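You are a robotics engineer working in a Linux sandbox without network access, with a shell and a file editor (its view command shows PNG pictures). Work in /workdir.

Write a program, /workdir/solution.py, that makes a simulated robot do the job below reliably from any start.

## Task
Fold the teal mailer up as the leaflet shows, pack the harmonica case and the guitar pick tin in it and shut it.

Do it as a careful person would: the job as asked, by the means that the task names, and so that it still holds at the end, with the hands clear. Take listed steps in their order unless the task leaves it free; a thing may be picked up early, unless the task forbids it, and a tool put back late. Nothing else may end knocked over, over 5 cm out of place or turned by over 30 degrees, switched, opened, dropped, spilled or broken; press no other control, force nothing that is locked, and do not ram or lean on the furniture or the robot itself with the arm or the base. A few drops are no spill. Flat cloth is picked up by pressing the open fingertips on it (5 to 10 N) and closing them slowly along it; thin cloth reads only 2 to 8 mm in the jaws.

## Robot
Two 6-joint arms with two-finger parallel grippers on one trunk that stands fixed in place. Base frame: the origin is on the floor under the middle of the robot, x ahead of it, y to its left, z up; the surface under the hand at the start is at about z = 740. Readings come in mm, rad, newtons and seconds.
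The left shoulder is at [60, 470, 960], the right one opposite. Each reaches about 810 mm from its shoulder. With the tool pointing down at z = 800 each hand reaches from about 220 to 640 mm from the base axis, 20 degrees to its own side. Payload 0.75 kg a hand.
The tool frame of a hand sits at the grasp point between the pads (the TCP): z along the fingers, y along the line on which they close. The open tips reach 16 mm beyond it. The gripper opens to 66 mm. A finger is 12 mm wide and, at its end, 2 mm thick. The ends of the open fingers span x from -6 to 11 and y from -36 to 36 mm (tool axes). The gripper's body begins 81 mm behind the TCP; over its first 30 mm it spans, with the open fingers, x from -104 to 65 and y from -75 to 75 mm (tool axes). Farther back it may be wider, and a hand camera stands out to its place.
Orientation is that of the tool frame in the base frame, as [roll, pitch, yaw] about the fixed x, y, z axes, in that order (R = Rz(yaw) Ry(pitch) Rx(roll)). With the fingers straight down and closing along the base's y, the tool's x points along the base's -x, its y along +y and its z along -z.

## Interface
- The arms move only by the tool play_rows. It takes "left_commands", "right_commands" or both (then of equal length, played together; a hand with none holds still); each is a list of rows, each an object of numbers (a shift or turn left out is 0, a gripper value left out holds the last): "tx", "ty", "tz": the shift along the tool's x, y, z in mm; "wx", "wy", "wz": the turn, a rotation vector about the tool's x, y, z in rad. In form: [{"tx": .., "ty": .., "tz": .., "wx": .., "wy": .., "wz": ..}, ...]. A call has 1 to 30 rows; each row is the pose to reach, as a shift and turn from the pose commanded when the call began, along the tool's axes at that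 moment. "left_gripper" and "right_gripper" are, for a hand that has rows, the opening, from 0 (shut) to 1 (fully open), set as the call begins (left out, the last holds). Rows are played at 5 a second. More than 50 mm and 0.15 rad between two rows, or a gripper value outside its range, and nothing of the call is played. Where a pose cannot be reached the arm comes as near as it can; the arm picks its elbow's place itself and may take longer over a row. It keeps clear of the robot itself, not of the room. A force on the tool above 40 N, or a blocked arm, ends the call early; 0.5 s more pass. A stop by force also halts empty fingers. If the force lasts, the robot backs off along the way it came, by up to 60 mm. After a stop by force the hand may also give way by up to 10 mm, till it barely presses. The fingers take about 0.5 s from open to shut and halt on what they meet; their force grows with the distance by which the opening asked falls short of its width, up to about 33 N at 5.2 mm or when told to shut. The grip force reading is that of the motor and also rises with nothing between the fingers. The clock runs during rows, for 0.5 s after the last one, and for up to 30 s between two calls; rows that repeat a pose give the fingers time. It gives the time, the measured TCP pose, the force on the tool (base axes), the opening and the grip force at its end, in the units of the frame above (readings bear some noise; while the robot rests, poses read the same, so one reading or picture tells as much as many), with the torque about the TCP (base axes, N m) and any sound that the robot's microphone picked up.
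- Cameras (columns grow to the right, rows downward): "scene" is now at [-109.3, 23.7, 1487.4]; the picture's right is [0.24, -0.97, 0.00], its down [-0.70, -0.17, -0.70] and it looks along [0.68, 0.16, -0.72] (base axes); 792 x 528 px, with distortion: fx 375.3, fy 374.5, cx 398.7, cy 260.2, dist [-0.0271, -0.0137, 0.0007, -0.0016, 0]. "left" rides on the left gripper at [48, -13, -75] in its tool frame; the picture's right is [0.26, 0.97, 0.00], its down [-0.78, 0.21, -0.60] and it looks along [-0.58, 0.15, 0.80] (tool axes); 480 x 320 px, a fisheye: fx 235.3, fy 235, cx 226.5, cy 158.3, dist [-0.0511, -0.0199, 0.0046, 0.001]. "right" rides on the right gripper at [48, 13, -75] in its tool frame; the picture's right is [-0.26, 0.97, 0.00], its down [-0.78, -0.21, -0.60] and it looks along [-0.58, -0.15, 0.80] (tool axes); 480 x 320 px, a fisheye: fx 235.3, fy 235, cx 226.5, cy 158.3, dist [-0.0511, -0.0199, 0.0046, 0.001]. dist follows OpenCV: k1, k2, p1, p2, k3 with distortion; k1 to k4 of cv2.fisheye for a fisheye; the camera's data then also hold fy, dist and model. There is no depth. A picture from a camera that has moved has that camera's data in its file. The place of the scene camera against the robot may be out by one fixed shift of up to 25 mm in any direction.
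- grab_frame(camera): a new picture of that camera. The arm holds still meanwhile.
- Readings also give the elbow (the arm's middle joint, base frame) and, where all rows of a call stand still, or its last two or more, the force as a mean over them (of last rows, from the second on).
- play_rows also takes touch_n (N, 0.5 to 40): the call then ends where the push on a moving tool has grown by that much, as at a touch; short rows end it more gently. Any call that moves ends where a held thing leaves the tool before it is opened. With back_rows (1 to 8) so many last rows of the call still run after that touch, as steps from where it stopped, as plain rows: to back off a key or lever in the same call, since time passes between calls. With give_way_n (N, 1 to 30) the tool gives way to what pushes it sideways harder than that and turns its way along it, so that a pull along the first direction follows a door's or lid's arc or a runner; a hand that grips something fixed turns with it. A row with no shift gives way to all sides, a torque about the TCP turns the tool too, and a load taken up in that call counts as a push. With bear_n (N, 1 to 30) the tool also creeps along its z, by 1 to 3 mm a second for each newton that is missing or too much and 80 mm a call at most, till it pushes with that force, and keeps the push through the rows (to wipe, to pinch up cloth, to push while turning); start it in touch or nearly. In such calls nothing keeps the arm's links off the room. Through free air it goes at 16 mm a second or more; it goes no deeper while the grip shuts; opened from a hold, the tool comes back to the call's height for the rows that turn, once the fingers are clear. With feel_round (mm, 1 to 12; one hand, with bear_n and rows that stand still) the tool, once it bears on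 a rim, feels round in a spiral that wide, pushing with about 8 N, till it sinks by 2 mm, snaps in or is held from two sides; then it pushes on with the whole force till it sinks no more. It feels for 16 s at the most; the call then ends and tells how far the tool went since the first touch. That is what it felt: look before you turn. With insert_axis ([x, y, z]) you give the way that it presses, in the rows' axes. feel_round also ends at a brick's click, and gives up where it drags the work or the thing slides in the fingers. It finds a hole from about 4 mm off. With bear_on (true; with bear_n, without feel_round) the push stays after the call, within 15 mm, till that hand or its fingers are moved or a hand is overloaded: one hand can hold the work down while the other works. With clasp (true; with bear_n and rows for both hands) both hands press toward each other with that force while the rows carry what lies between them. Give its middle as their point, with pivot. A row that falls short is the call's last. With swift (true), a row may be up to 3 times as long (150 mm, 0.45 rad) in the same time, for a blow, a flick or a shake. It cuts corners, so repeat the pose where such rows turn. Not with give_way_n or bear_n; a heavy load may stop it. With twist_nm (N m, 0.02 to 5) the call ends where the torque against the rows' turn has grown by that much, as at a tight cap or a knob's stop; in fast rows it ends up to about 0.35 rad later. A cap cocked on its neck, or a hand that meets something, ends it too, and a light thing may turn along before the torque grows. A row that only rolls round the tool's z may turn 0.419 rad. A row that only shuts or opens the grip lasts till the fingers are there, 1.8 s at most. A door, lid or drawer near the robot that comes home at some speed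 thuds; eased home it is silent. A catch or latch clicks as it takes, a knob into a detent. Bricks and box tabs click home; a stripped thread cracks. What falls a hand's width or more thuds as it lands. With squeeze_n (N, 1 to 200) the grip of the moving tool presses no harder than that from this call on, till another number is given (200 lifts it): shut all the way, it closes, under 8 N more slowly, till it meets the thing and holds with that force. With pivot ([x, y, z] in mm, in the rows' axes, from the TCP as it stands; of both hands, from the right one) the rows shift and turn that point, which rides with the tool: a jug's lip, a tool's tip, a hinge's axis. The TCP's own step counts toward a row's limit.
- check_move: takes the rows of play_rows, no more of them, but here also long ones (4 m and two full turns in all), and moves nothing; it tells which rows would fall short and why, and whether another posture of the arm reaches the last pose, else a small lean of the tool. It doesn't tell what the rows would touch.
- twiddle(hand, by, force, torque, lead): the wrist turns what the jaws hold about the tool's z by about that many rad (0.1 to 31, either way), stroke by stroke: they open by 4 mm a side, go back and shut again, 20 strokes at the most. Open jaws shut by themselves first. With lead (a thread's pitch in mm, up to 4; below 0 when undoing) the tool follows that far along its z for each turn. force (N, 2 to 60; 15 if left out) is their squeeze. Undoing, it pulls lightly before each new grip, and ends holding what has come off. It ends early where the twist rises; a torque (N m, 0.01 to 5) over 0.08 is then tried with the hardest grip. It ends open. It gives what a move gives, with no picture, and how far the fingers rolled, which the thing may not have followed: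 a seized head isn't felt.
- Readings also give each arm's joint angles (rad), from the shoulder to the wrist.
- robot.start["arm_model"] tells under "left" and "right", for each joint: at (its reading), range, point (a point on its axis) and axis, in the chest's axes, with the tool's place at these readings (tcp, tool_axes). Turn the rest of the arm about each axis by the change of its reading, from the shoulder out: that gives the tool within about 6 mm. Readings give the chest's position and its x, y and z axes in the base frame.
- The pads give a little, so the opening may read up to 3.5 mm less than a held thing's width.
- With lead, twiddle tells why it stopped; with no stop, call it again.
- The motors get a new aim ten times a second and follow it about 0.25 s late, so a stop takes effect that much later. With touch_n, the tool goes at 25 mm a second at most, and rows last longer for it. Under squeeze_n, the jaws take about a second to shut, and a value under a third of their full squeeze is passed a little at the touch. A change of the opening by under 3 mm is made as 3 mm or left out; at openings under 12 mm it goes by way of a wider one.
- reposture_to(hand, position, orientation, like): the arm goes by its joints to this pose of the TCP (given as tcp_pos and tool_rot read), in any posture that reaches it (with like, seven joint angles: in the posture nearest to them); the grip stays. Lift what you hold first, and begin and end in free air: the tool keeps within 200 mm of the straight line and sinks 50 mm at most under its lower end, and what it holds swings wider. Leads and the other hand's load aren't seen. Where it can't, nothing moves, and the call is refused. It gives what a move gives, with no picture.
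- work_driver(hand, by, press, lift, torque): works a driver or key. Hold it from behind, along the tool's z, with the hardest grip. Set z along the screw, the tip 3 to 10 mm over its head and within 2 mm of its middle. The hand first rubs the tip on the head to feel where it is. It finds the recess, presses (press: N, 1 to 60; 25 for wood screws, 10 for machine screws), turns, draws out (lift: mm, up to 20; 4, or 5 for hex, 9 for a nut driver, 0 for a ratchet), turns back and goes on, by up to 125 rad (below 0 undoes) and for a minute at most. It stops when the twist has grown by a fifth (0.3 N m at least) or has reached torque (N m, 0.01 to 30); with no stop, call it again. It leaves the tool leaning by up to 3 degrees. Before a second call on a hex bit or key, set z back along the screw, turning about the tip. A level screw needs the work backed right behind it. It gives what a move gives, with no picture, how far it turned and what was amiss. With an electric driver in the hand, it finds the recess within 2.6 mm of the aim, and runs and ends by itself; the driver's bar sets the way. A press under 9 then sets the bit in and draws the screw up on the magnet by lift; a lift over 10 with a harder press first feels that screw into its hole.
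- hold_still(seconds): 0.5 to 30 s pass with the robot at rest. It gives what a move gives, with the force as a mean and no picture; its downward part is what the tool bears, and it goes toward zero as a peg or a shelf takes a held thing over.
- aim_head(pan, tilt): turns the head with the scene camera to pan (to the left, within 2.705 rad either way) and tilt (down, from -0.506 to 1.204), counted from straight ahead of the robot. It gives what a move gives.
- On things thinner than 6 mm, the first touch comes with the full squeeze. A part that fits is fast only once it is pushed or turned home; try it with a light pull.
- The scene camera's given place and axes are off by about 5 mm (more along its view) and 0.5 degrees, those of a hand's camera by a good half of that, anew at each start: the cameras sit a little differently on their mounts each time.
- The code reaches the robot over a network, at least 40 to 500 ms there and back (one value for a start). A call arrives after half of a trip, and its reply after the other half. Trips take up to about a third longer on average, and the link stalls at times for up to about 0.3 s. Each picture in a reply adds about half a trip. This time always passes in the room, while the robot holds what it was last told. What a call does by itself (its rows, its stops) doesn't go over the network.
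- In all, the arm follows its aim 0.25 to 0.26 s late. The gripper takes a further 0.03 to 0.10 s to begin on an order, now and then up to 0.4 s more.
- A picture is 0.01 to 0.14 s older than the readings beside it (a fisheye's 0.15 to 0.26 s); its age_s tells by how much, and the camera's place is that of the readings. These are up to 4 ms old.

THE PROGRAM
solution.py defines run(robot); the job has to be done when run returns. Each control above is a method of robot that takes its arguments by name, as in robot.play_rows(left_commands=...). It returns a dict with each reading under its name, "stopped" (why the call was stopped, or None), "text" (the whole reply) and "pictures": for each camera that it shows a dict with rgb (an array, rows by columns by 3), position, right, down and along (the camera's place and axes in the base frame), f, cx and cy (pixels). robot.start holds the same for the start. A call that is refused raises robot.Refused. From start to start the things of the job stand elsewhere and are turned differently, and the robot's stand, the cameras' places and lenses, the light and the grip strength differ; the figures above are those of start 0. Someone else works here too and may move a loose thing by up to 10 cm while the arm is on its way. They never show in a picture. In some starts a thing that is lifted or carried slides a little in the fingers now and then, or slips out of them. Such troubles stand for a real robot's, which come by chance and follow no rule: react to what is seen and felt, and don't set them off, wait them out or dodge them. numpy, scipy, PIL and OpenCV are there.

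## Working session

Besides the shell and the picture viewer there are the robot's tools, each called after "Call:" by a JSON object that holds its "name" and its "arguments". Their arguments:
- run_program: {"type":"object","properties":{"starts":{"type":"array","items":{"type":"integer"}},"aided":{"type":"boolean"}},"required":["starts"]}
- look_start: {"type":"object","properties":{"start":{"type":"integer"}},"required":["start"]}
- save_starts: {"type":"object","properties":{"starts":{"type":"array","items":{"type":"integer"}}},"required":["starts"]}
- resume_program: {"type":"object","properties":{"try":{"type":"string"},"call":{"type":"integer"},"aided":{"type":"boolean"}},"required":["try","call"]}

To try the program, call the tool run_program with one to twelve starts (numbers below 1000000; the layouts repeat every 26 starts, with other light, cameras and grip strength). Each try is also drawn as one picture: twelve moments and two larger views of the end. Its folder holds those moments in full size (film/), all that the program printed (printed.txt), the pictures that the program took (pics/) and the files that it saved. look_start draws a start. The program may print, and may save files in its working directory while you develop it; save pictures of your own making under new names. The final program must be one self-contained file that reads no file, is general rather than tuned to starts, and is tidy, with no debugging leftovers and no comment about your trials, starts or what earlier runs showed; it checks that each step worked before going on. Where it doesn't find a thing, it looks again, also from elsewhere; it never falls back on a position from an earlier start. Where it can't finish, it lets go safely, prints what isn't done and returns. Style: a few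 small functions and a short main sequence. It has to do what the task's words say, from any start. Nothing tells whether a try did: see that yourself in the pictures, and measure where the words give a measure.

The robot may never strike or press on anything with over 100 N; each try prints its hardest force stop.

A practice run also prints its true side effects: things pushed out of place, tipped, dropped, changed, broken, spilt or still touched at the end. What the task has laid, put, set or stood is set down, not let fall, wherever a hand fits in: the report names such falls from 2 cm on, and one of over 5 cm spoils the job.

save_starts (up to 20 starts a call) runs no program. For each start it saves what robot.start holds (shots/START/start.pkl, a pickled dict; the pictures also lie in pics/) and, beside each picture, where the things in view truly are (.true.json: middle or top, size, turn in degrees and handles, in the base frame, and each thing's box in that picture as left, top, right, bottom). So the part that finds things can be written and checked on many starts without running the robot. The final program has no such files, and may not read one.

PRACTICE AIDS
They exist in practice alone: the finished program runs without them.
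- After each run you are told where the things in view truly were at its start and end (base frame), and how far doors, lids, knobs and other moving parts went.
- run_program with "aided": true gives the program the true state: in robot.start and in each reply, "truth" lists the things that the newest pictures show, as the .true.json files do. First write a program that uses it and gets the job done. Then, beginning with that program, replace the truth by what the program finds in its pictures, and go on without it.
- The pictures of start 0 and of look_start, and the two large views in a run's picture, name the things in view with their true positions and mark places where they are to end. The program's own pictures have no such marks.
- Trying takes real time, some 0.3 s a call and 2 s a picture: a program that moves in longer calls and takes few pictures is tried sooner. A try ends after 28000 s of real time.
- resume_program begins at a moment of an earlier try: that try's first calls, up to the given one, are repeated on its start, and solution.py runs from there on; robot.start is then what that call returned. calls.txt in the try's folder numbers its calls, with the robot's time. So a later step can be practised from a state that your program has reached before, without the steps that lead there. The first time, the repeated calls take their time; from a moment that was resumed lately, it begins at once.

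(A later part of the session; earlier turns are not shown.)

```bash
cd /workdir; cat > geo.py <<'E'
import json,glob,numpy as np,collections,pickle
acc=collections.defaultdict(list)
for s in range(26):
    th={}
    for c in ['scene','left','right']:
        try: d=json.load(open(f'shots/{s}/pics/000_{c}.true.json'))
        except: continue
        for t in d['things']: th[t['name']]=t
    m=th['teal mailer'];a=np.radians(m['yaw']+90)
    R=np.array([[np.cos(a),-np.sin(a),0],[np.sin(a),np.cos(a),0],[0,0,1]]);c=np.array(m['centre'])
    h=th.get('harmonica case');p=th.get('guitar pick tin')
    st=pickle.load(open(f'shots/{s}/start.pkl','rb'))
    print(s,m['centre'],m['yaw']+90,'H',h and (h['centre'][:2],h['yaw'],(R.T@(h['centre']-c)).round()[:2]),'T',p and (p['centre'][:2],p['yaw'],(R.T@(p['centre']-c)).round()[:2]), st['head pan, tilt'])
    for n,t in th.items():
        if 'pivot' in t:
            acc[n].append(np.r_[R.T@(t['pivot']-c),R.T@(t['centre']-c),R.T@(t['handles'][0]-c) if 'handles' in t else [0,0,0],R.T@t['axis'],t['shut_open']])
np.set_printoptions(suppress=True,linewidth=200)
for n,v in sorted(acc.items()): print(n[12:].ljust(18),len(v),np.mean(v,0).round(1))
E
python3 geo.py
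```

```text
0 [358.0, 16.0, 741.0] 1.0 H ([367.0, 301.0], -97.0, array([ 14., 285.])) T ([395.0, -320.0], -50.0, array([  31., -337.])) [0.237, 0.799]
1 [258.0, 12.0, 741.0] -17.0 H ([332.0, 406.0], 26.0, array([-44., 398.])) T ([302.0, -288.0], -73.0, array([ 130., -274.])) [-0.124, 1.166]
2 [308.0, -106.0, 741.0] -42.0 H ([432.0, 252.0], 154.0, array([-147.,  349.])) T ([312.0, -372.0], -19.0, array([ 181., -195.])) [0.007, 0.836]
3 [328.0, 12.0, 741.0] 15.0 H ([290.0, 334.0], -75.0, array([ 47., 321.])) T ([409.0, -323.0], -116.0, array([  -8., -345.])) [-0.162, 0.883]
4 [364.0, 138.0, 741.0] 3.0 H ([354.0, 484.0], 56.0, array([  8., 346.])) T ([419.0, -151.0], -44.0, array([  40., -291.])) [0.339, 1.084]
5 [342.0, 0.0, 741.0] 5.0 H ([300.0, 343.0], -178.0, array([-12., 345.])) T ([305.0, -315.0], 169.0, array([ -64., -311.])) [0.094, 0.929]
6 [429.0, 88.0, 741.0] 42.0 H ([404.0, 413.0], -172.0, array([199., 258.])) T ([453.0, -245.0], 150.0, array([-205., -264.])) [0.246, 0.944]
7 [370.0, 9.0, 741.0] 32.0 H ([336.0, 350.0], -66.0, array([152., 307.])) T ([345.0, -268.0], -44.0, array([-168., -222.])) [0.377, 1.15]
8 [372.0, -13.0, 741.0] -44.0 H ([370.0, 323.0], 110.0, array([-235.,  240.])) T ([316.0, -311.0], -68.0, array([ 167., -253.])) [0.18, 1.04]
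9 [351.0, 6.0, 741.0] -29.0 H ([298.0, 367.0], 36.0, array([-221.,  290.])) T ([361.0, -298.0], 15.0, array([ 156., -261.])) [0.253, 1.112]
10 [285.0, -74.0, 741.0] 26.0 H ([410.0, 313.0], 60.0, array([282., 293.])) T ([310.0, -355.0], -140.0, array([-101., -264.])) [-0.035, 1.105]
11 [410.0, 76.0, 741.0] 37.0 H ([408.0, 436.0], 106.0, array([215., 289.])) T ([374.0, -218.0], -98.0, array([-206., -213.])) [0.084, 0.955]
12 [326.0, -19.0, 741.0] 21.0 H ([279.0, 373.0], -6.0, array([ 97., 383.])) T ([421.0, -290.0], 99.0, array([  -8., -287.])) [0.035, 1.061]
13 [321.0, -48.0, 741.0] 13.0 H ([467.0, 251.0], -63.0, array([210., 258.])) T ([288.0, -330.0], -79.0, array([ -96., -267.])) [0.138, 1.035]
14 [356.0, 27.0, 741.0] 18.0 H ([397.0, 344.0], 177.0, array([137., 289.])) T ([372.0, -333.0], 8.0, array([ -96., -347.])) [0.192, 1.154]
15 [433.0, 105.0, 741.0] 37.0 H ([389.0, 384.0], -47.0, array([133., 249.])) T ([487.0, -266.0], -118.0, array([-180., -329.])) [-0.119, 0.876]
16 [368.0, 4.0, 741.0] 42.0 H ([321.0, 349.0], 80.0, array([196., 288.])) T ([378.0, -273.0], -88.0, array([-178., -213.])) [0.325, 0.935]
17 [346.0, -91.0, 741.0] -49.0 H ([460.0, 216.0], -164.0, array([-157.,  287.])) T ([308.0, -391.0], 116.0, array([ 201., -225.])) [-0.101, 0.937]
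18 [309.0, 73.0, 741.0] 12.0 H ([332.0, 385.0], -158.0, array([ 87., 300.])) T ([333.0, -287.0], -79.0, array([ -51., -357.])) [-0.016, 1.004]
19 [330.0, -45.0, 741.0] 7.0 H ([429.0, 337.0], -94.0, array([145., 367.])) T ([336.0, -341.0], -38.0, array([ -30., -295.])) [0.131, 0.979]
20 [363.0, -15.0, 741.0] 3.0 H ([394.0, 390.0], -150.0, array([ 52., 403.])) T ([342.0, -290.0], 175.0, array([ -35., -274.])) [0.079, 0.908]
21 [366.0, 99.0, 741.0] 25.0 H ([284.0, 413.0], -135.0, array([ 58., 319.])) T ([415.0, -245.0], -177.0, array([-101., -332.])) [0.314, 1.08]
22 [329.0, -122.0, 741.0] -29.0 H ([375.0, 241.0], -105.0, array([-136.,  340.])) T ([241.0, -427.0], 64.0, array([  71., -309.])) [-0.267, 1.127]
23 [329.0, 123.0, 741.0] -22.0 H ([229.0, 370.0], 137.0, array([-185.,  192.])) T ([391.0, -229.0], -105.0, array([ 189., -303.])) [0.36, 0.89]
24 [372.0, 116.0, 741.0] 42.0 H ([312.0, 451.0], -34.0, array([180., 289.])) T ([381.0, -186.0], 47.0, array([-195., -230.])) [0.079, 0.876]
25 [351.0, -75.0, 741.0] -6.0 H ([411.0, 291.0], 160.0, array([ 21., 370.])) T ([272.0, -352.0], -163.0, array([ -50., -284.])) [0.002, 1.114]
back wall          23 [54.1 -0.1  0.  86.8  0.1  0.   0.   0.   0.   0.  -1.   0.  90.   0. ]
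front wall         21 [-54.   -0.1   0.  -86.1  -0.3   0.    0.    0.    0.   -0.    1.    0.   90.    0. ]
left back ear      21 [ 87.2  84.9   0.   85.1 108.9   0.   81.1 126.9   0.    1.    0.    0.   90.    0. ]
left front ear     22 [-87.3  84.7   0.  -85.3 108.5   0.  -81.6 126.6   0.    1.    0.    0.   90.    0. ]
left inner wall    24 [ -0.1 160.    0.   -0.1 192.1   0.   -0.3 216.3   0.    1.    0.    0.   90.    0. ]
left lid wing      16 [169.9  76.9   0.  171.4 100.9   0.  181.8 125.    0.    1.   -0.    0.   90.    0. ]
left outer wall    24 [ -0.2  88.2   0.   -0.2 120.9   0.    0.    0.    0.    1.    0.    0.   90.    0. ]
left wall top      26 [ -0.2 153.3   0.   -0.2 156.9   0.    0.    0.    0.    1.    0.    0.   90.    0. ]
lid                12 [119.   -0.1   0.  171.7  -0.1   0.    0.    0.    0.    0.   -1.    0.   90.    0. ]
right back ear     20 [  87.4  -85.     0.    85.4 -108.8    0.    81.5 -126.9    0.    -1.    -0.     0.    90.     0. ]
right front ear    21 [ -87.   -85.1    0.   -84.9 -108.9    0.   -81.1 -127.     0.    -1.    -0.     0.    90.     0. ]
right inner wall   20 [   0.2 -160.1    0.     0.4 -192.1    0.     0.5 -216.4    0.    -1.    -0.     0.    90.     0. ]
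right lid wing     9 [ 169.7  -77.2    0.   171.5 -100.8    0.   181.9 -125.1    0.    -1.    -0.     0.    90.     0. ]
right outer wall   24 [   0.2  -88.4    0.     0.3 -120.9    0.     0.     0.     0.    -1.    -0.     0.    90.     0. ]
right wall top     23 [   0.4 -153.4    0.     0.3 -156.9    0.     0.     0.     0.    -1.    -0.     0.    90.     0. ]
tuck flap          6 [223.4  -0.1   0.  252.6   0.    0.  273.7  -0.1   0.    0.   -1.    0.   90.    0. ]
```

```bash
cd /workdir; pip list 2>/dev/null | head -40; cat > solution.py <<'E'
import numpy as np, time
from scipy.spatial.transform import Rotation as Rot
def run(robot):
    print([a for a in dir(robot) if not a.startswith('_')])
    r=robot.play_rows(left_commands=[{"tz":20*i} for i in range(1,6)],left_gripper=0)
    print(r['text']); print(list(r.keys())); print(list(r['pictures'].keys()))
    print(len(r.get('truth',[])), r.get('truth'))
    r=robot.hold_still(seconds=1)
    print(r['text']); print(list(r.keys())); print(list(r['pictures'].keys()))
    r=robot.grab_frame(camera='left')
    print(r['text']); print(list(r.keys())); print(list(r['pictures'].keys()))
    r=robot.check_move(left_commands=[{"tz":100},{"tz":100,"wx":1.2},{"tz":100,"wy":1.2},{"tz":100,"wy":-1.2}])
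    print(r)
    r=robot.play_rows(right_commands=[{"wz":0.14*i} for i in range(1,12)])
    print(r['text'])
    r=robot.grab_frame(camera='scene')
    r=robot.play_rows(left_commands=[{"tz":20*i} for i in range(1,12)],touch_n=4)
    print(r['text'])
    r=robot.grab_frame(camera='left')
    r=robot.grab_frame(camera='scene')
    r=robot.play_rows(left_commands=[{"tz":0}]*3)
    print(r['text'])
    r=robot.play_rows(left_commands=[{"tz":-30}]*3)
    print(r['text'])
E
```

```text
(no output)
```

Call:
{"name": "run_program", "arguments": {"starts": [0], "aided": true}}

```text
start 0: the program ran to its end; ended at 20 s after 11 calls; force stops 0; side effects: none; picture: runs/003_start0/film.png
truly, at the start (base frame, mm): teal mailer middle [358.0, 16.0, 741.0], turned -89.0 degrees; harmonica case middle [367.0, 301.0, 751.0], turned -97.0 degrees; teal mailer inside top [362.0, 16.0, 743.0], turned -89.0 degrees; guitar pick tin middle [395.0, -320.0, 749.0], turned -50.0 degrees; teal mailer right inner wall middle [362.0, -176.0, 741.0], turned to 0.0 degrees (shut 90.0, open 0.0); teal mailer right wall top middle [361.0, -141.0, 741.0], turned to 0.0 degrees (shut 90.0, open 0.0); teal mailer left wall top middle [355.0, 173.0, 741.0], turned to 0.0 degrees (shut 90.0, open 0.0); teal mailer left outer wall middle [356.0, 137.0, 741.0], turned to -0.0 degrees (shut 90.0, open 0.0); teal mailer left front ear middle [271.0, 123.0, 741.0], turned to -0.0 degrees (shut 90.0, open 0.0); teal mailer left inner wall middle [354.0, 208.0, 741.0], turned to 0.0 degrees (shut 90.0, open 0.0); teal mailer right outer wall middle [361.0, -105.0, 741.0], turned to -0.0 degrees (shut 90.0, open 0.0); teal mailer right back ear middle [445.0, -91.0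, 741.0], turned to 0.0 degrees (shut 90.0, open 0.0); teal mailer left back ear middle [441.0, 127.0, 741.0], turned to 0.0 degrees (shut 90.0, open 0.0); teal mailer right front ear middle [275.0, -94.0, 741.0], turned to -0.0 degrees (shut 90.0, open 0.0); teal mailer front wall middle [272.0, 14.0, 741.0], turned to 0.0 degrees (shut 90.0, open 0.0); teal mailer back wall middle [445.0, 18.0, 741.0], turned to -0.0 degrees (shut 90.0, open 0.0)
truly, at the end (base frame, mm): teal mailer middle [358.0, 16.0, 742.0], turned -89.0 degrees; harmonica case middle [367.0, 301.0, 751.0], turned -97.0 degrees; teal mailer inside top [362.0, 16.0, 743.0], turned -89.0 degrees; guitar pick tin middle [395.0, -320.0, 749.0], turned -50.0 degrees; teal mailer left wall top middle [355.0, 173.0, 742.0], turned to 0.2 degrees (shut 90.0, open 0.0); teal mailer left outer wall middle [356.0, 137.0, 742.0], turned to 0.0 degrees (shut 90.0, open 0.0); teal mailer left front ear middle [271.0, 123.0, 742.0], turned to 0.0 degrees (shut 90.0, open 0.0); teal mailer left inner wall middle [355.0, 208.0, 742.0], turned to -0.0 degrees (shut 90.0, open 0.0); teal mailer left back ear middle [441.0, 126.0, 742.0], turned to 0.0 degrees (shut 90.0, open 0.0); teal mailer front wall middle [272.0, 14.0, 742.0], turned to 0.0 degrees (shut 90.0, open 0.0); teal mailer back wall middle [445.0, 18.0, 742.0], turned to -0.0 degrees (shut 90.0, open 0.0); teal mailer left lid wing middle [528.0, 120.0, 741.0], turned to 0.0 degrees (shut 90.0, open 0.0); teal mailer right front ear middle [275.0, -94.0, 742.0], turned to -0.0 degrees (shut 90.0, open 0.0); teal mailer lid middle [530.0, 19.0, 741.0], turned to 0.0 degrees (shut 90.0, open 0.0); teal mailer right outer wall middle [361.0, -105.0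, 742.0], turned to 0.0 degrees (shut 90.0, open 0.0); teal mailer right back ear middle [445.0, -91.0, 742.0], turned to 0.0 degrees (shut 90.0, open 0.0)
truly, parts that move: teal mailer right inner wall turns from 90 (shut) to 0 (open) degrees: 0 at the start, 0 to 0 on the way, 0 at the end; teal mailer right wall top turns from 90 (shut) to 0 (open) degrees: 0 at the start, 0 to 0 on the way, 0 at the end; teal mailer left wall top turns from 90 (shut) to 0 (open) degrees: 0 at the start, 0 to 0.2 on the way, 0.2 at the end; teal mailer left outer wall turns from 90 (shut) to 0 (open) degrees: -0 at the start, -0 to -0 on the way, 0 at the end; teal mailer left front ear turns from 90 (shut) to 0 (open) degrees: -0 at the start, -0 to -0 on the way, 0 at the end; teal mailer left inner wall turns from 90 (shut) to 0 (open) degrees: 0 at the start, 0 to 0 on the way, -0 at the end; teal mailer right outer wall turns from 90 (shut) to 0 (open) degrees: -0 at the start, -0 to -0 on the way, 0 at the end; teal mailer right back ear turns from 90 (shut) to 0 (open) degrees: 0 at the start, 0 to 0 on the way, 0 at the end
es: [0.885, 0.56, 0.0, 1.859, -0.003, 0.724, 0.883]
left_elbow: [192.9, 308.0, 1182.1]
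right_tcp_pos: [371.0, -190.5, 1027.2]
right_tool_rot: [-3.129, 0.01, 1.611]
right_contact_force: [0.1, 0.3, 0.4]
right_wrist_torque: [-0.01, 0.05, 0.02]
right_width: 65.9
right_grasp_force: 0.1
right_joint angles: [0.731, 0.213, 0.0, 1.405, 0.0, 1.539, 2.262]
right_elbow: [149.9, -389.0, 1241.1]
left joints allow a turn about the tool's z of: [3.84, -2.094]
chest position: [-0.1, -0.1, 960.1]
chest axes: [[1.0, 0.0, 0.0002], [0.0, 1.0, 0.0], [-0.0002, 0.0, 1.0]]
head pan, tilt: [0.237, 0.799]
stopped in row 10 (left hand): the force on the tool changed by as much as was asked; the commanded pose now lies on the row's line, as far along as the tool got
time_s: 18.2
left_tcp_pos: [318.7, 154.8, 757.6]
left_tool_rot: [3.14, 0.002, 3.138]
left_contact_force: [-0.9, -0.2, 6.5]
left_mean force: [-0.3, 0.73, 6.62]
left_wrist_torque: [-0.01, 0.06, -0.04]
left_width: 0.0
left_grasp_force: 26.2
left_joint angles: [0.885, 0.56, 0.0, 1.859, -0.003, 0.724, 0.883]
left_elbow: [192.9, 308.0, 1182.1]
right_tcp_pos: [371.0, -190.5, 1027.2]
right_tool_rot: [-3.129, 0.01, 1.611]
right_contact_force: [0.3, -0.3, 0.5]
right_mean force: [0.41, 0.34, 0.29]
right_wrist_torque: [-0.01, 0.04, 0.0]
right_width: 65.9
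right_grasp_force: 0.1
right_joint angles: [0.731, 0.213, 0.0, 1.405, 0.0, 1.539, 2.262]
right_elbow: [149.9, -389.0, 1241.1]
left joints allow a turn about the tool's z of: [3.84, -2.094]
chest position: [-0.1, -0.1, 960.1]
chest axes: [[1.0, 0.0, 0.0001], [0.0, 1.0, 0.0], [-0.0001, 0.0, 1.0]]
head pan, tilt: [0.237, 0.799]
time_s: 19.6
left_tcp_pos: [316.3, 157.7, 780.0]
left_tool_rot: [3.127, -0.009, 3.14]
left_contact_force: [0.7, -0.8, -2.9]
left_mean force: [1.43, -0.77, -2.68]
left_wrist_torque: [-0.11, -0.07, 0.01]
left_width: 0.0
left_grasp_force: 25.6
left_joint angles: [0.885, 0.504, 0.0, 1.859, -0.002, 0.794, 0.885]
left_elbow: [185.0, 317.0, 1194.1]
right_tcp_pos: [371.0, -190.5, 1027.2]
right_tool_rot: [-3.129, 0.01, 1.611]
right_contact_force: [-0.3, 1.0, 0.3]
right_mean force: [-0.03, 0.59, 0.77]
right_wrist_torque: [-0.02, 0.02, -0.05]
right_width: 65.9
right_grasp_force: 0.0
right_joint angles: [0.731, 0.213, 0.0, 1.405, 0.0, 1.539, 2.262]
right_elbow: [149.9, -389.0, 1241.1]
left joints allow a turn about the tool's z of: [3.84, -2.094]
chest position: [-0.0, -0.1, 960.1]
chest axes: [[1.0, 0.0, 0.0], [0.0, 1.0, 0.0], [0.0, 0.0, 1.0]]
head pan, tilt: [0.237, 0.799]
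```

```bash
cd /workdir; ls -R runs/003_start0 | head -60; cat runs/003_start0/calls.txt | cut -c1-200; grep -v '^right_\|^chest\|^head' runs/003_start0/printed.txt | cut -c1-900 | head -80; python3 -c "import mujoco" ; python3 -c "import numba"; python3 -c "import cv2,scipy,numpy,matplotlib;print(cv2.__version__,scipy.__version__,numpy.__version__)"
```

```text
runs/003_start0:
calls.txt
film
film.png
pics
printed.txt
solution.py

runs/003_start0/film:
00_0s.png
01_0s.png
02_7s.png
03_7s.png
04_7s.png
05_7s.png
06_16s.png
07_16s.png
08_17s.png
09_17s.png
10_20s.png
11_20s.png

runs/003_start0/pics:
000_left.json
000_left.png
000_right.json
000_right.png
000_scene.json
000_scene.png
003_left.json
003_left.png
007_scene.json
007_scene.png
010_left.json
010_left.png
011_scene.json
011_scene.png
1 1.7 s play_rows
2 3.4 s hold_still
3 3.7 s grab_frame
4 4.2 s check_move
5 7.2 s play_rows
6 7.5 s grab_frame
7 15.9 s play_rows
8 16.3 s grab_frame
9 16.6 s grab_frame
10 18.2 s play_rows
11 19.6 s play_rows
['Refused', 'start']
time_s: 1.7
left_tcp_pos: [317.6, 155.6, 933.1]
left_tool_rot: [3.136, -0.002, 3.14]
left_contact_force: [-0.3, 0.0, 2.3]
left_wrist_torque: [0.07, 0.06, 0.02]
left_width: 0.0
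left_grasp_force: 25.9
left_joint angles: [0.885, 0.23, 0.0, 1.698, 0.0, 1.218, 0.883]
left_elbow: [140.1, 371.9, 1237.9]
left joints allow a turn about the tool's z of: [3.84, -2.094]
['stopped', 'text', 'time_s', 'left_tcp_pos', 'left_tool_rot', 'left_contact_force', 'left_wrist_torque', 'left_width', 'left_grasp_force', 'left_joint angles', 'left_elbow', 'right_tcp_pos', 'right_tool_rot', 'right_contact_force', 'right_wrist_torque', 'right_width', 'right_grasp_force', 'right_joint angles', 'right_elbow', "left joints allow a turn about the tool's z of", 'chest position', 'chest axes', 'head pan, tilt', 'truth', 'pictures']
[]
16 [{'name': 'teal mailer', 'centre': [358.0, 16.0, 741.0], 'size': [176.0, 108.0, 3.0], 'yaw': -89.0, 'tilt': 0, 'foot_top_z': [740.0, 743.0]}, {'name': 'harmonica case', 'centre': [367.0, 301.0, 751.0], 'size': [40.0, 108.0, 22.0], 'yaw': -97.0, 'tilt': 0, 'foot_top_z': [740.0, 762.0]}, {'name': 'teal mailer inside', 'top': [362.0, 16.0, 743.0], 'size': [132.0, 81.0], 'yaw': -89.0}, {'name': 'guitar pick tin', 'centre': [395.0, -320.0, 749.0], 'size': [46.0, 72.0, 18.0], 'yaw': -50.0, 'tilt': 0, 'foot_top_z': [740.0, 758.0]}, {'name': 'teal mailer left wall top', 'centre': [355.0, 173.0, 741.0], 'moves': 'turns', 'axis': [1.0, 0.02, 0.0], 'pivot': [355.0, 169.0, 741.0], 'now': 0.0, 'shut_open': [90.0, 0.0]}, {'name': 'teal mailer left outer wall', 'centre': [356.0, 137.0, 741.0], 'moves': 'turns', 'axis': [1.0, 0.02, 0.0], 'pivot': [356.0, 104.0, 741.0], 'now': -0.0, 'shut_open': [90.0
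time_s: 3.4
left_tcp_pos: [317.6, 155.6, 932.8]
left_tool_rot: [3.136, -0.002, 3.14]
left_contact_force: [-0.6, -0.4, 2.2]
left_mean force: [0.21, -0.23, 1.61]
left_wrist_torque: [0.05, 0.08, 0.03]
left_width: 0.0
left_grasp_force: 25.6
left_joint angles: [0.885, 0.23, 0.0, 1.7, 0.0, 1.216, 0.883]
left_elbow: [140.1, 371.9, 1237.9]
['stopped', 'text', 'time_s', 'left_tcp_pos', 'left_tool_rot', 'left_contact_force', 'left_mean force', 'left_wrist_torque', 'left_width', 'left_grasp_force', 'left_joint angles', 'left_elbow', 'right_tcp_pos', 'right_tool_rot', 'right_contact_force', 'right_mean force', 'right_wrist_torque', 'right_width', 'right_grasp_force', 'right_joint angles', 'right_elbow', 'chest position', 'chest axes', 'head pan, tilt', 'truth', 'pictures']
[]
taken
['stopped', 'text', 'taken', 'truth', 'pictures']
['left']
{'stopped': None, 'text': 'every row is in reach', 'every row is in reach': '', 'truth': [{'name': 'teal mailer', 'centre': [358.0, 16.0, 741.0], 'size': [176.0, 108.0, 3.0], 'yaw': -89.0, 'tilt': 0, 'foot_top_z': [740.0, 743.0]}, {'name': 'harmonica case', 'centre': [367.0, 301.0, 751.0], 'size': [40.0, 108.0, 22.0], 'yaw': -97.0, 'tilt': 0, 'foot_top_z': [740.0, 762.0]}, {'name': 'teal mailer inside', 'top': [362.0, 16.0, 743.0], 'size': [132.0, 81.0], 'yaw': -89.0}, {'name': 'guitar pick tin', 'centre': [395.0, -320.0, 749.0], 'size': [46.0, 72.0, 18.0], 'yaw': -50.0, 'tilt': 0, 'foot_top_z': [740.0, 758.0]}, {'name': 'teal mailer left wall top', 'centre': [355.0, 173.0, 741.0], 'moves': 'turns', 'axis': [1.0, 0.02, 0.0], 'pivot': [355.0, 169.0, 741.0], 'now': 0.0, 'shut_open': [90.0, 0.0]}, {'name': 'teal mailer left outer wall', 'centre': [356.0, 137.0, 741.0], 'moves': 'turns', 'ax
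time_s: 7.2
left_tcp_pos: [317.6, 155.6, 932.8]
left_tool_rot: [3.136, -0.002, 3.14]
left_contact_force: [0.9, -0.4, 2.2]
left_wrist_torque: [0.1, 0.09, -0.04]
left_width: 0.0
left_grasp_force: 26.6
left_joint angles: [0.885, 0.23, 0.0, 1.7, 0.0, 1.216, 0.883]
left_elbow: [140.1, 371.9, 1237.9]
right joints allow a turn about the tool's z of: [0.698, -5.236]
time_s: 15.9
left_tcp_pos: [318.7, 154.8, 757.6]
left_tool_rot: [3.14, 0.002, 3.138]
left_contact_force: [-1.7, 1.4, 7.4]
left_wrist_torque: [-0.04, 0.03, 0.03]
left_width: 0.0
left_grasp_force: 25.9
left_joint angles: [0.885, 0.56, 0.0, 1.859, -0.003, 0.724, 0.883]
left_elbow: [192.9, 308.0, 1182.1]
left joints allow a turn about the tool's z of: [3.84, -2.094]
stopped in row 10 (left hand): the force on the tool changed by as much as was asked; the commanded pose now lies on the row's line, as far along as the tool got
time_s: 18.2
left_tcp_pos: [318.7, 154.8, 757.6]
left_tool_rot: [3.14, 0.002, 3.138]
left_contact_force: [-0.9, -0.2, 6.5]
left_mean force: [-0.3, 0.73, 6.62]
left_wrist_torque: [-0.01, 0.06, -0.04]
left_width: 0.0
left_grasp_force: 26.2
left_joint angles: [0.885, 0.56, 0.0, 1.859, -0.003, 0.724, 0.883]
left_elbow: [192.9, 308.0, 1182.1]
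left joints allow a turn about the tool's z of: [3.84, -2.094]
time_s: 19.6
left_tcp_pos: [316.3, 157.7, 780.0]
left_tool_rot: [3.127, -0.009, 3.14]
left_contact_force: [0.7, -0.8, -2.9]
left_mean force: [1.43, -0.77, -2.68]
left_wrist_torque: [-0.11, -0.07, 0.01]
left_width: 0.0
left_grasp_force: 25.6
left_joint angles: [0.885, 0.504, 0.0, 1.859, -0.002, 0.794, 0.885]
left_elbow: [185.0, 317.0, 1194.1]
left joints allow a turn about the tool's z of: [3.84, -2.094]Traceback (most recent call last):
  File "<string>", line 1, in <module>
    import numba
ModuleNotFoundError: No module named 'numba'
Traceback (most recent call last):
  File "<string>", line 1, in <module>
    import cv2,scipy,numpy,matplotlib;print(cv2.__version__,scipy.__version__,numpy.__version__)
    ^^^^^^^^^^^^^^^^^^^^^^^^^^^^^^^^^
ModuleNotFoundError: No module named 'matplotlib'
```

View /workdir/runs/003_start0/film.png

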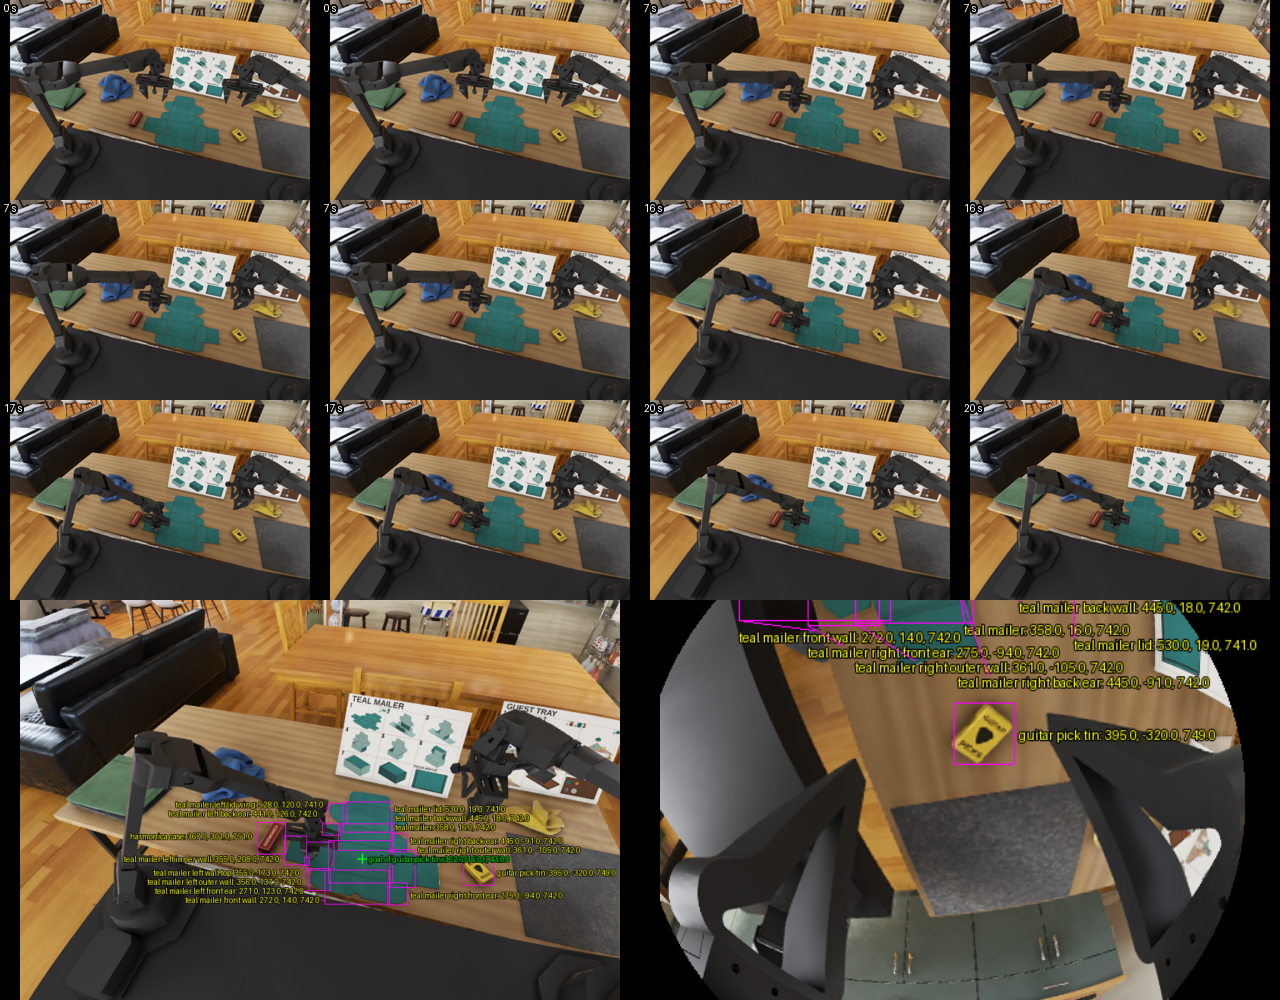

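```bash
cd /workdir; python3 -c "import mujoco;print(mujoco.__version__)"; python3 -c "import cv2,scipy,numpy;print(cv2.__version__,scipy.__version__,numpy.__version__)"; which gcc g++ cc; python3 -c "
from PIL import Image
r='runs/003_start0/pics/'
W=Image.new('RGB',(1440,1380))
W.paste(Image.open(r+'003_left.png').resize((720,480),Image.LANCZOS),(0,0))
W.paste(Image.open(r+'010_left.png').resize((720,480),Image.LANCZOS),(720,0))
W.paste(Image.open(r+'011_scene.png').crop((300,110,780,410)).resize((1440,900),Image.LANCZOS),(0,480))
W.save('v/a.png')
print(Image.open('runs/003_start0/film/00_0s.png').size)
"
```

```text
3.10.0
4.12.0 1.16.1 2.3.5
(640, 400)which: no gcc in (/usr/local/sbin:/usr/local/bin:/usr/sbin:/usr/bin:/sbin:/bin)
which: no g++ in (/usr/local/sbin:/usr/local/bin:/usr/sbin:/usr/bin:/sbin:/bin)
which: no cc in (/usr/local/sbin:/usr/local/bin:/usr/sbin:/usr/bin:/sbin:/bin)
```

View /workdir/v/a.png

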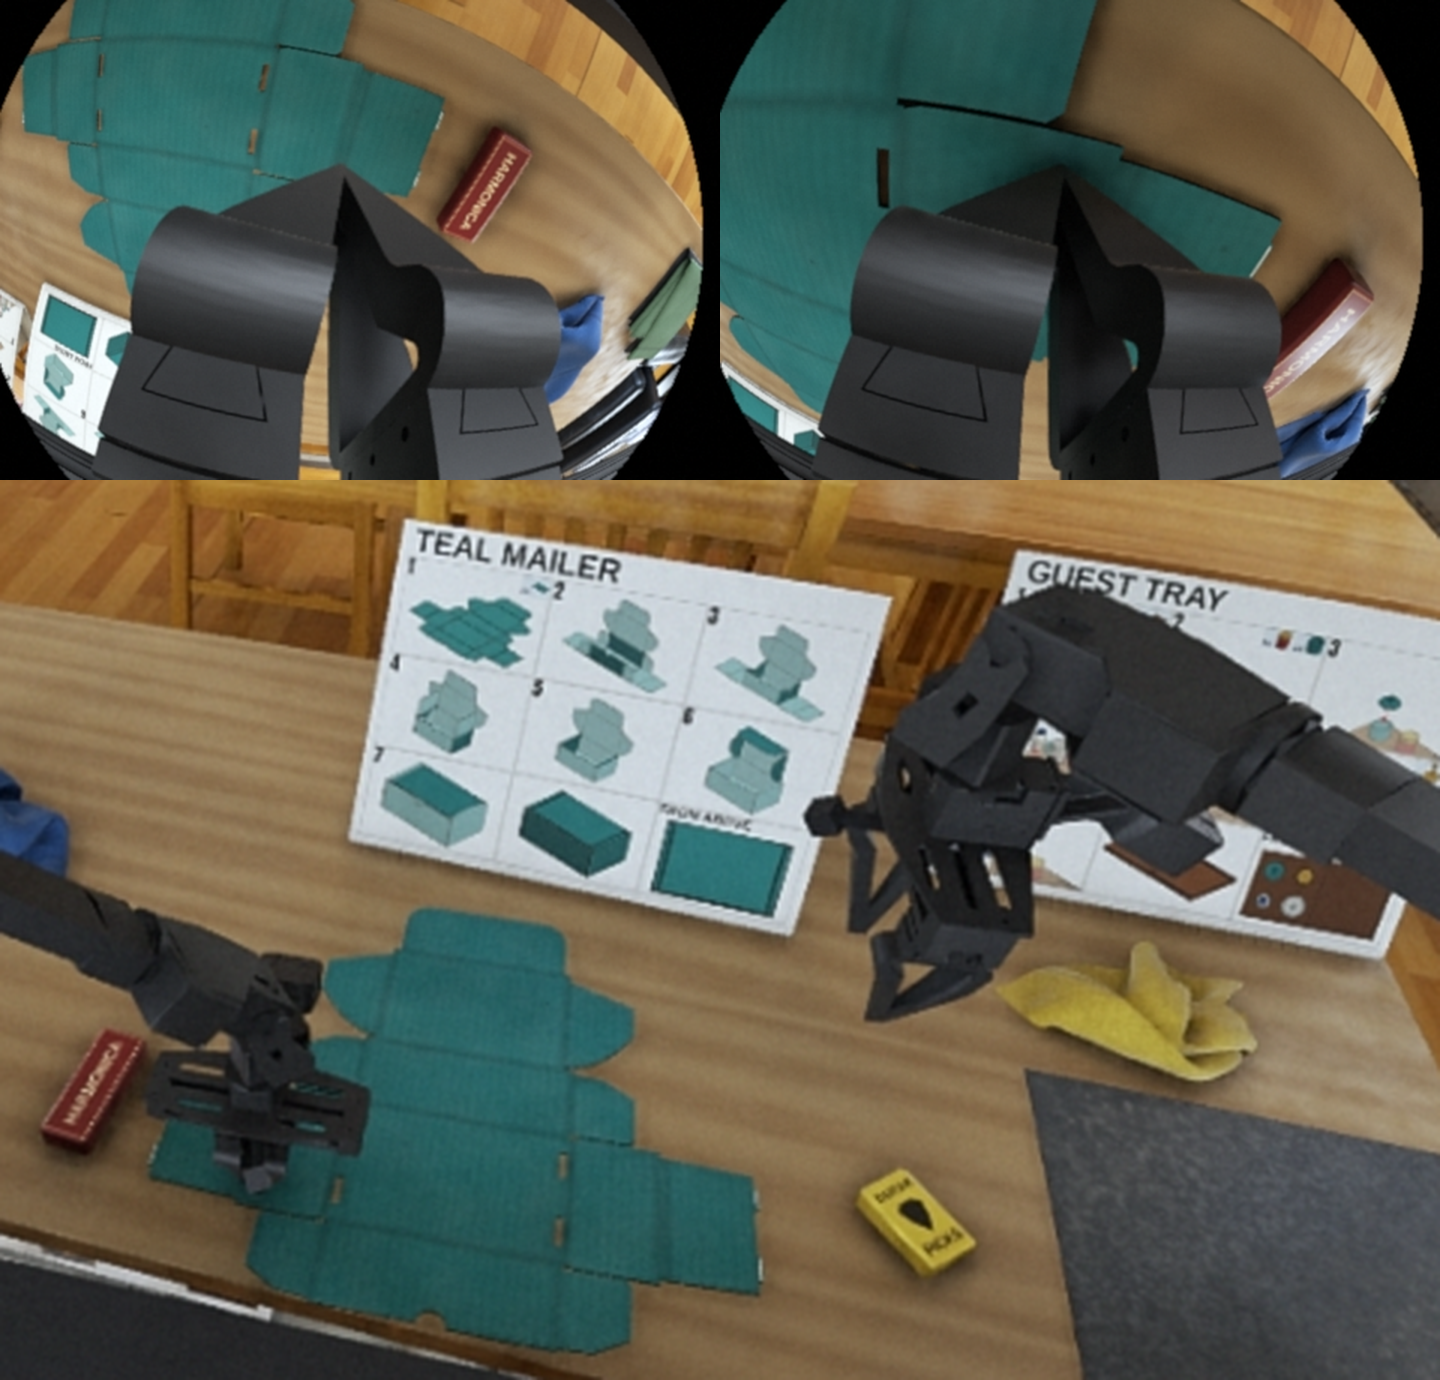

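```bash
cd /workdir; cat > rect.py <<'E'
import json,numpy as np,pickle,cv2
def proj(p,P):
    d=P-p['position'];x=d@p['right'];y=d@p['down'];z=d@p['along'];k=p['dist']
    if p['model']=='fisheye':
        r=np.hypot(x,y);t=np.arctan2(r,z);td=t*(1+k[0]*t**2+k[1]*t**4+k[2]*t**6+k[3]*t**8);s=td/np.maximum(r,1e-9);a,b=x*s,y*s
    else:
        x=x/z;y=y/z;r2=x*x+y*y;f=1+k[0]*r2+k[1]*r2**2+k[4]*r2**3
        a=x*f+2*k[2]*x*y+k[3]*(r2+2*x*x);b=y*f+k[2]*(r2+2*y*y)+2*k[3]*x*y
    return np.stack([p['f']*a+p['cx'],p['fy']*b+p['cy']],-1)
S=3
us=np.arange(310,-150,-1/S);vs=np.arange(250,-250,-1/S)
V,U=np.meshgrid(vs,us)
ims=[]
for s in [0,4,5,6,11,15,21,24,14,20,7,16]:
    st=pickle.load(open(f'shots/{s}/start.pkl','rb'));p=st['pictures']['scene']
    m=[t for t in json.load(open(f'shots/{s}/pics/000_scene.true.json'))['things'] if t['name']=='teal mailer'][0]
    a=np.radians(m['yaw']+90);c=m['centre']
    P=np.stack([c[0]+U*np.cos(a)-V*np.sin(a),c[1]+U*np.sin(a)+V*np.cos(a),0*U+742.5],-1)
    q=proj(p,P).astype(np.float32)
    ims.append(cv2.remap(p['rgb'],q[...,0],q[...,1],cv2.INTER_CUBIC))
def teal(im):
    f=im.astype(np.float32);return np.clip(((f[...,1]-f[...,0])/(f.sum(-1)+20)+0.03)/0.2,0,1)
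ref=teal(ims[0]);out=[]
for im in ims:
    H=np.eye(3,dtype=np.float32)
    for sg in (15,4):
        cc,H=cv2.findTransformECC(cv2.GaussianBlur(ref,(0,0),sg),cv2.GaussianBlur(teal(im),(0,0),sg),H,cv2.MOTION_HOMOGRAPHY,(3,60,1e-6))
    w=cv2.warpPerspective(im,H,ref.shape[::-1],flags=cv2.INTER_LINEAR|cv2.WARP_INVERSE_MAP).astype(np.float32)
    w*=100/np.median(w[ref>0.9][:,1]);out.append(w);print(round(cc,3),H[:2,2].round(1))
m=np.median(out,0);m=m+1.5*(m-cv2.GaussianBlur(m,(0,0),5));m=np.clip(m*1.3,0,255).astype(np.uint8)
np.save('v/med.npy',m)
for u in range(-140,301,20):
    y=int((310-u)*S);cv2.line(m,(0,y),(15,y),(255,255,255));cv2.putText(m,str(u),(18,y+4),0,0.4,(255,255,255))
    for v in range(-240,241,20): cv2.circle(m,(int((250-v)*S),y),1,(255,0,0),-1)
for v in range(-240,241,20):
    x=int((250-v)*S);cv2.putText(m,str(v),(x-12,12),0,0.4,(255,255,255))
cv2.imwrite('v/a.png',m[...,::-1])
E
python3 rect.py
```

```text
1.0 [ 0. -0.]
0.923 [-11.3 -17.5]
0.997 [-4.  13.1]
0.91 [  38.3 -126.8]
0.951 [ 55.4 -14.6]
0.965 [  7.4 -50.8]
0.995 [ -7.7 -18.2]
0.98 [ 35.8 -19. ]
0.993 [ -7.8 -29. ]
0.98 [ 3.5 -1.8]
0.962 [45.5  2.1]
0.97 [ 33.5 -25.8]
```

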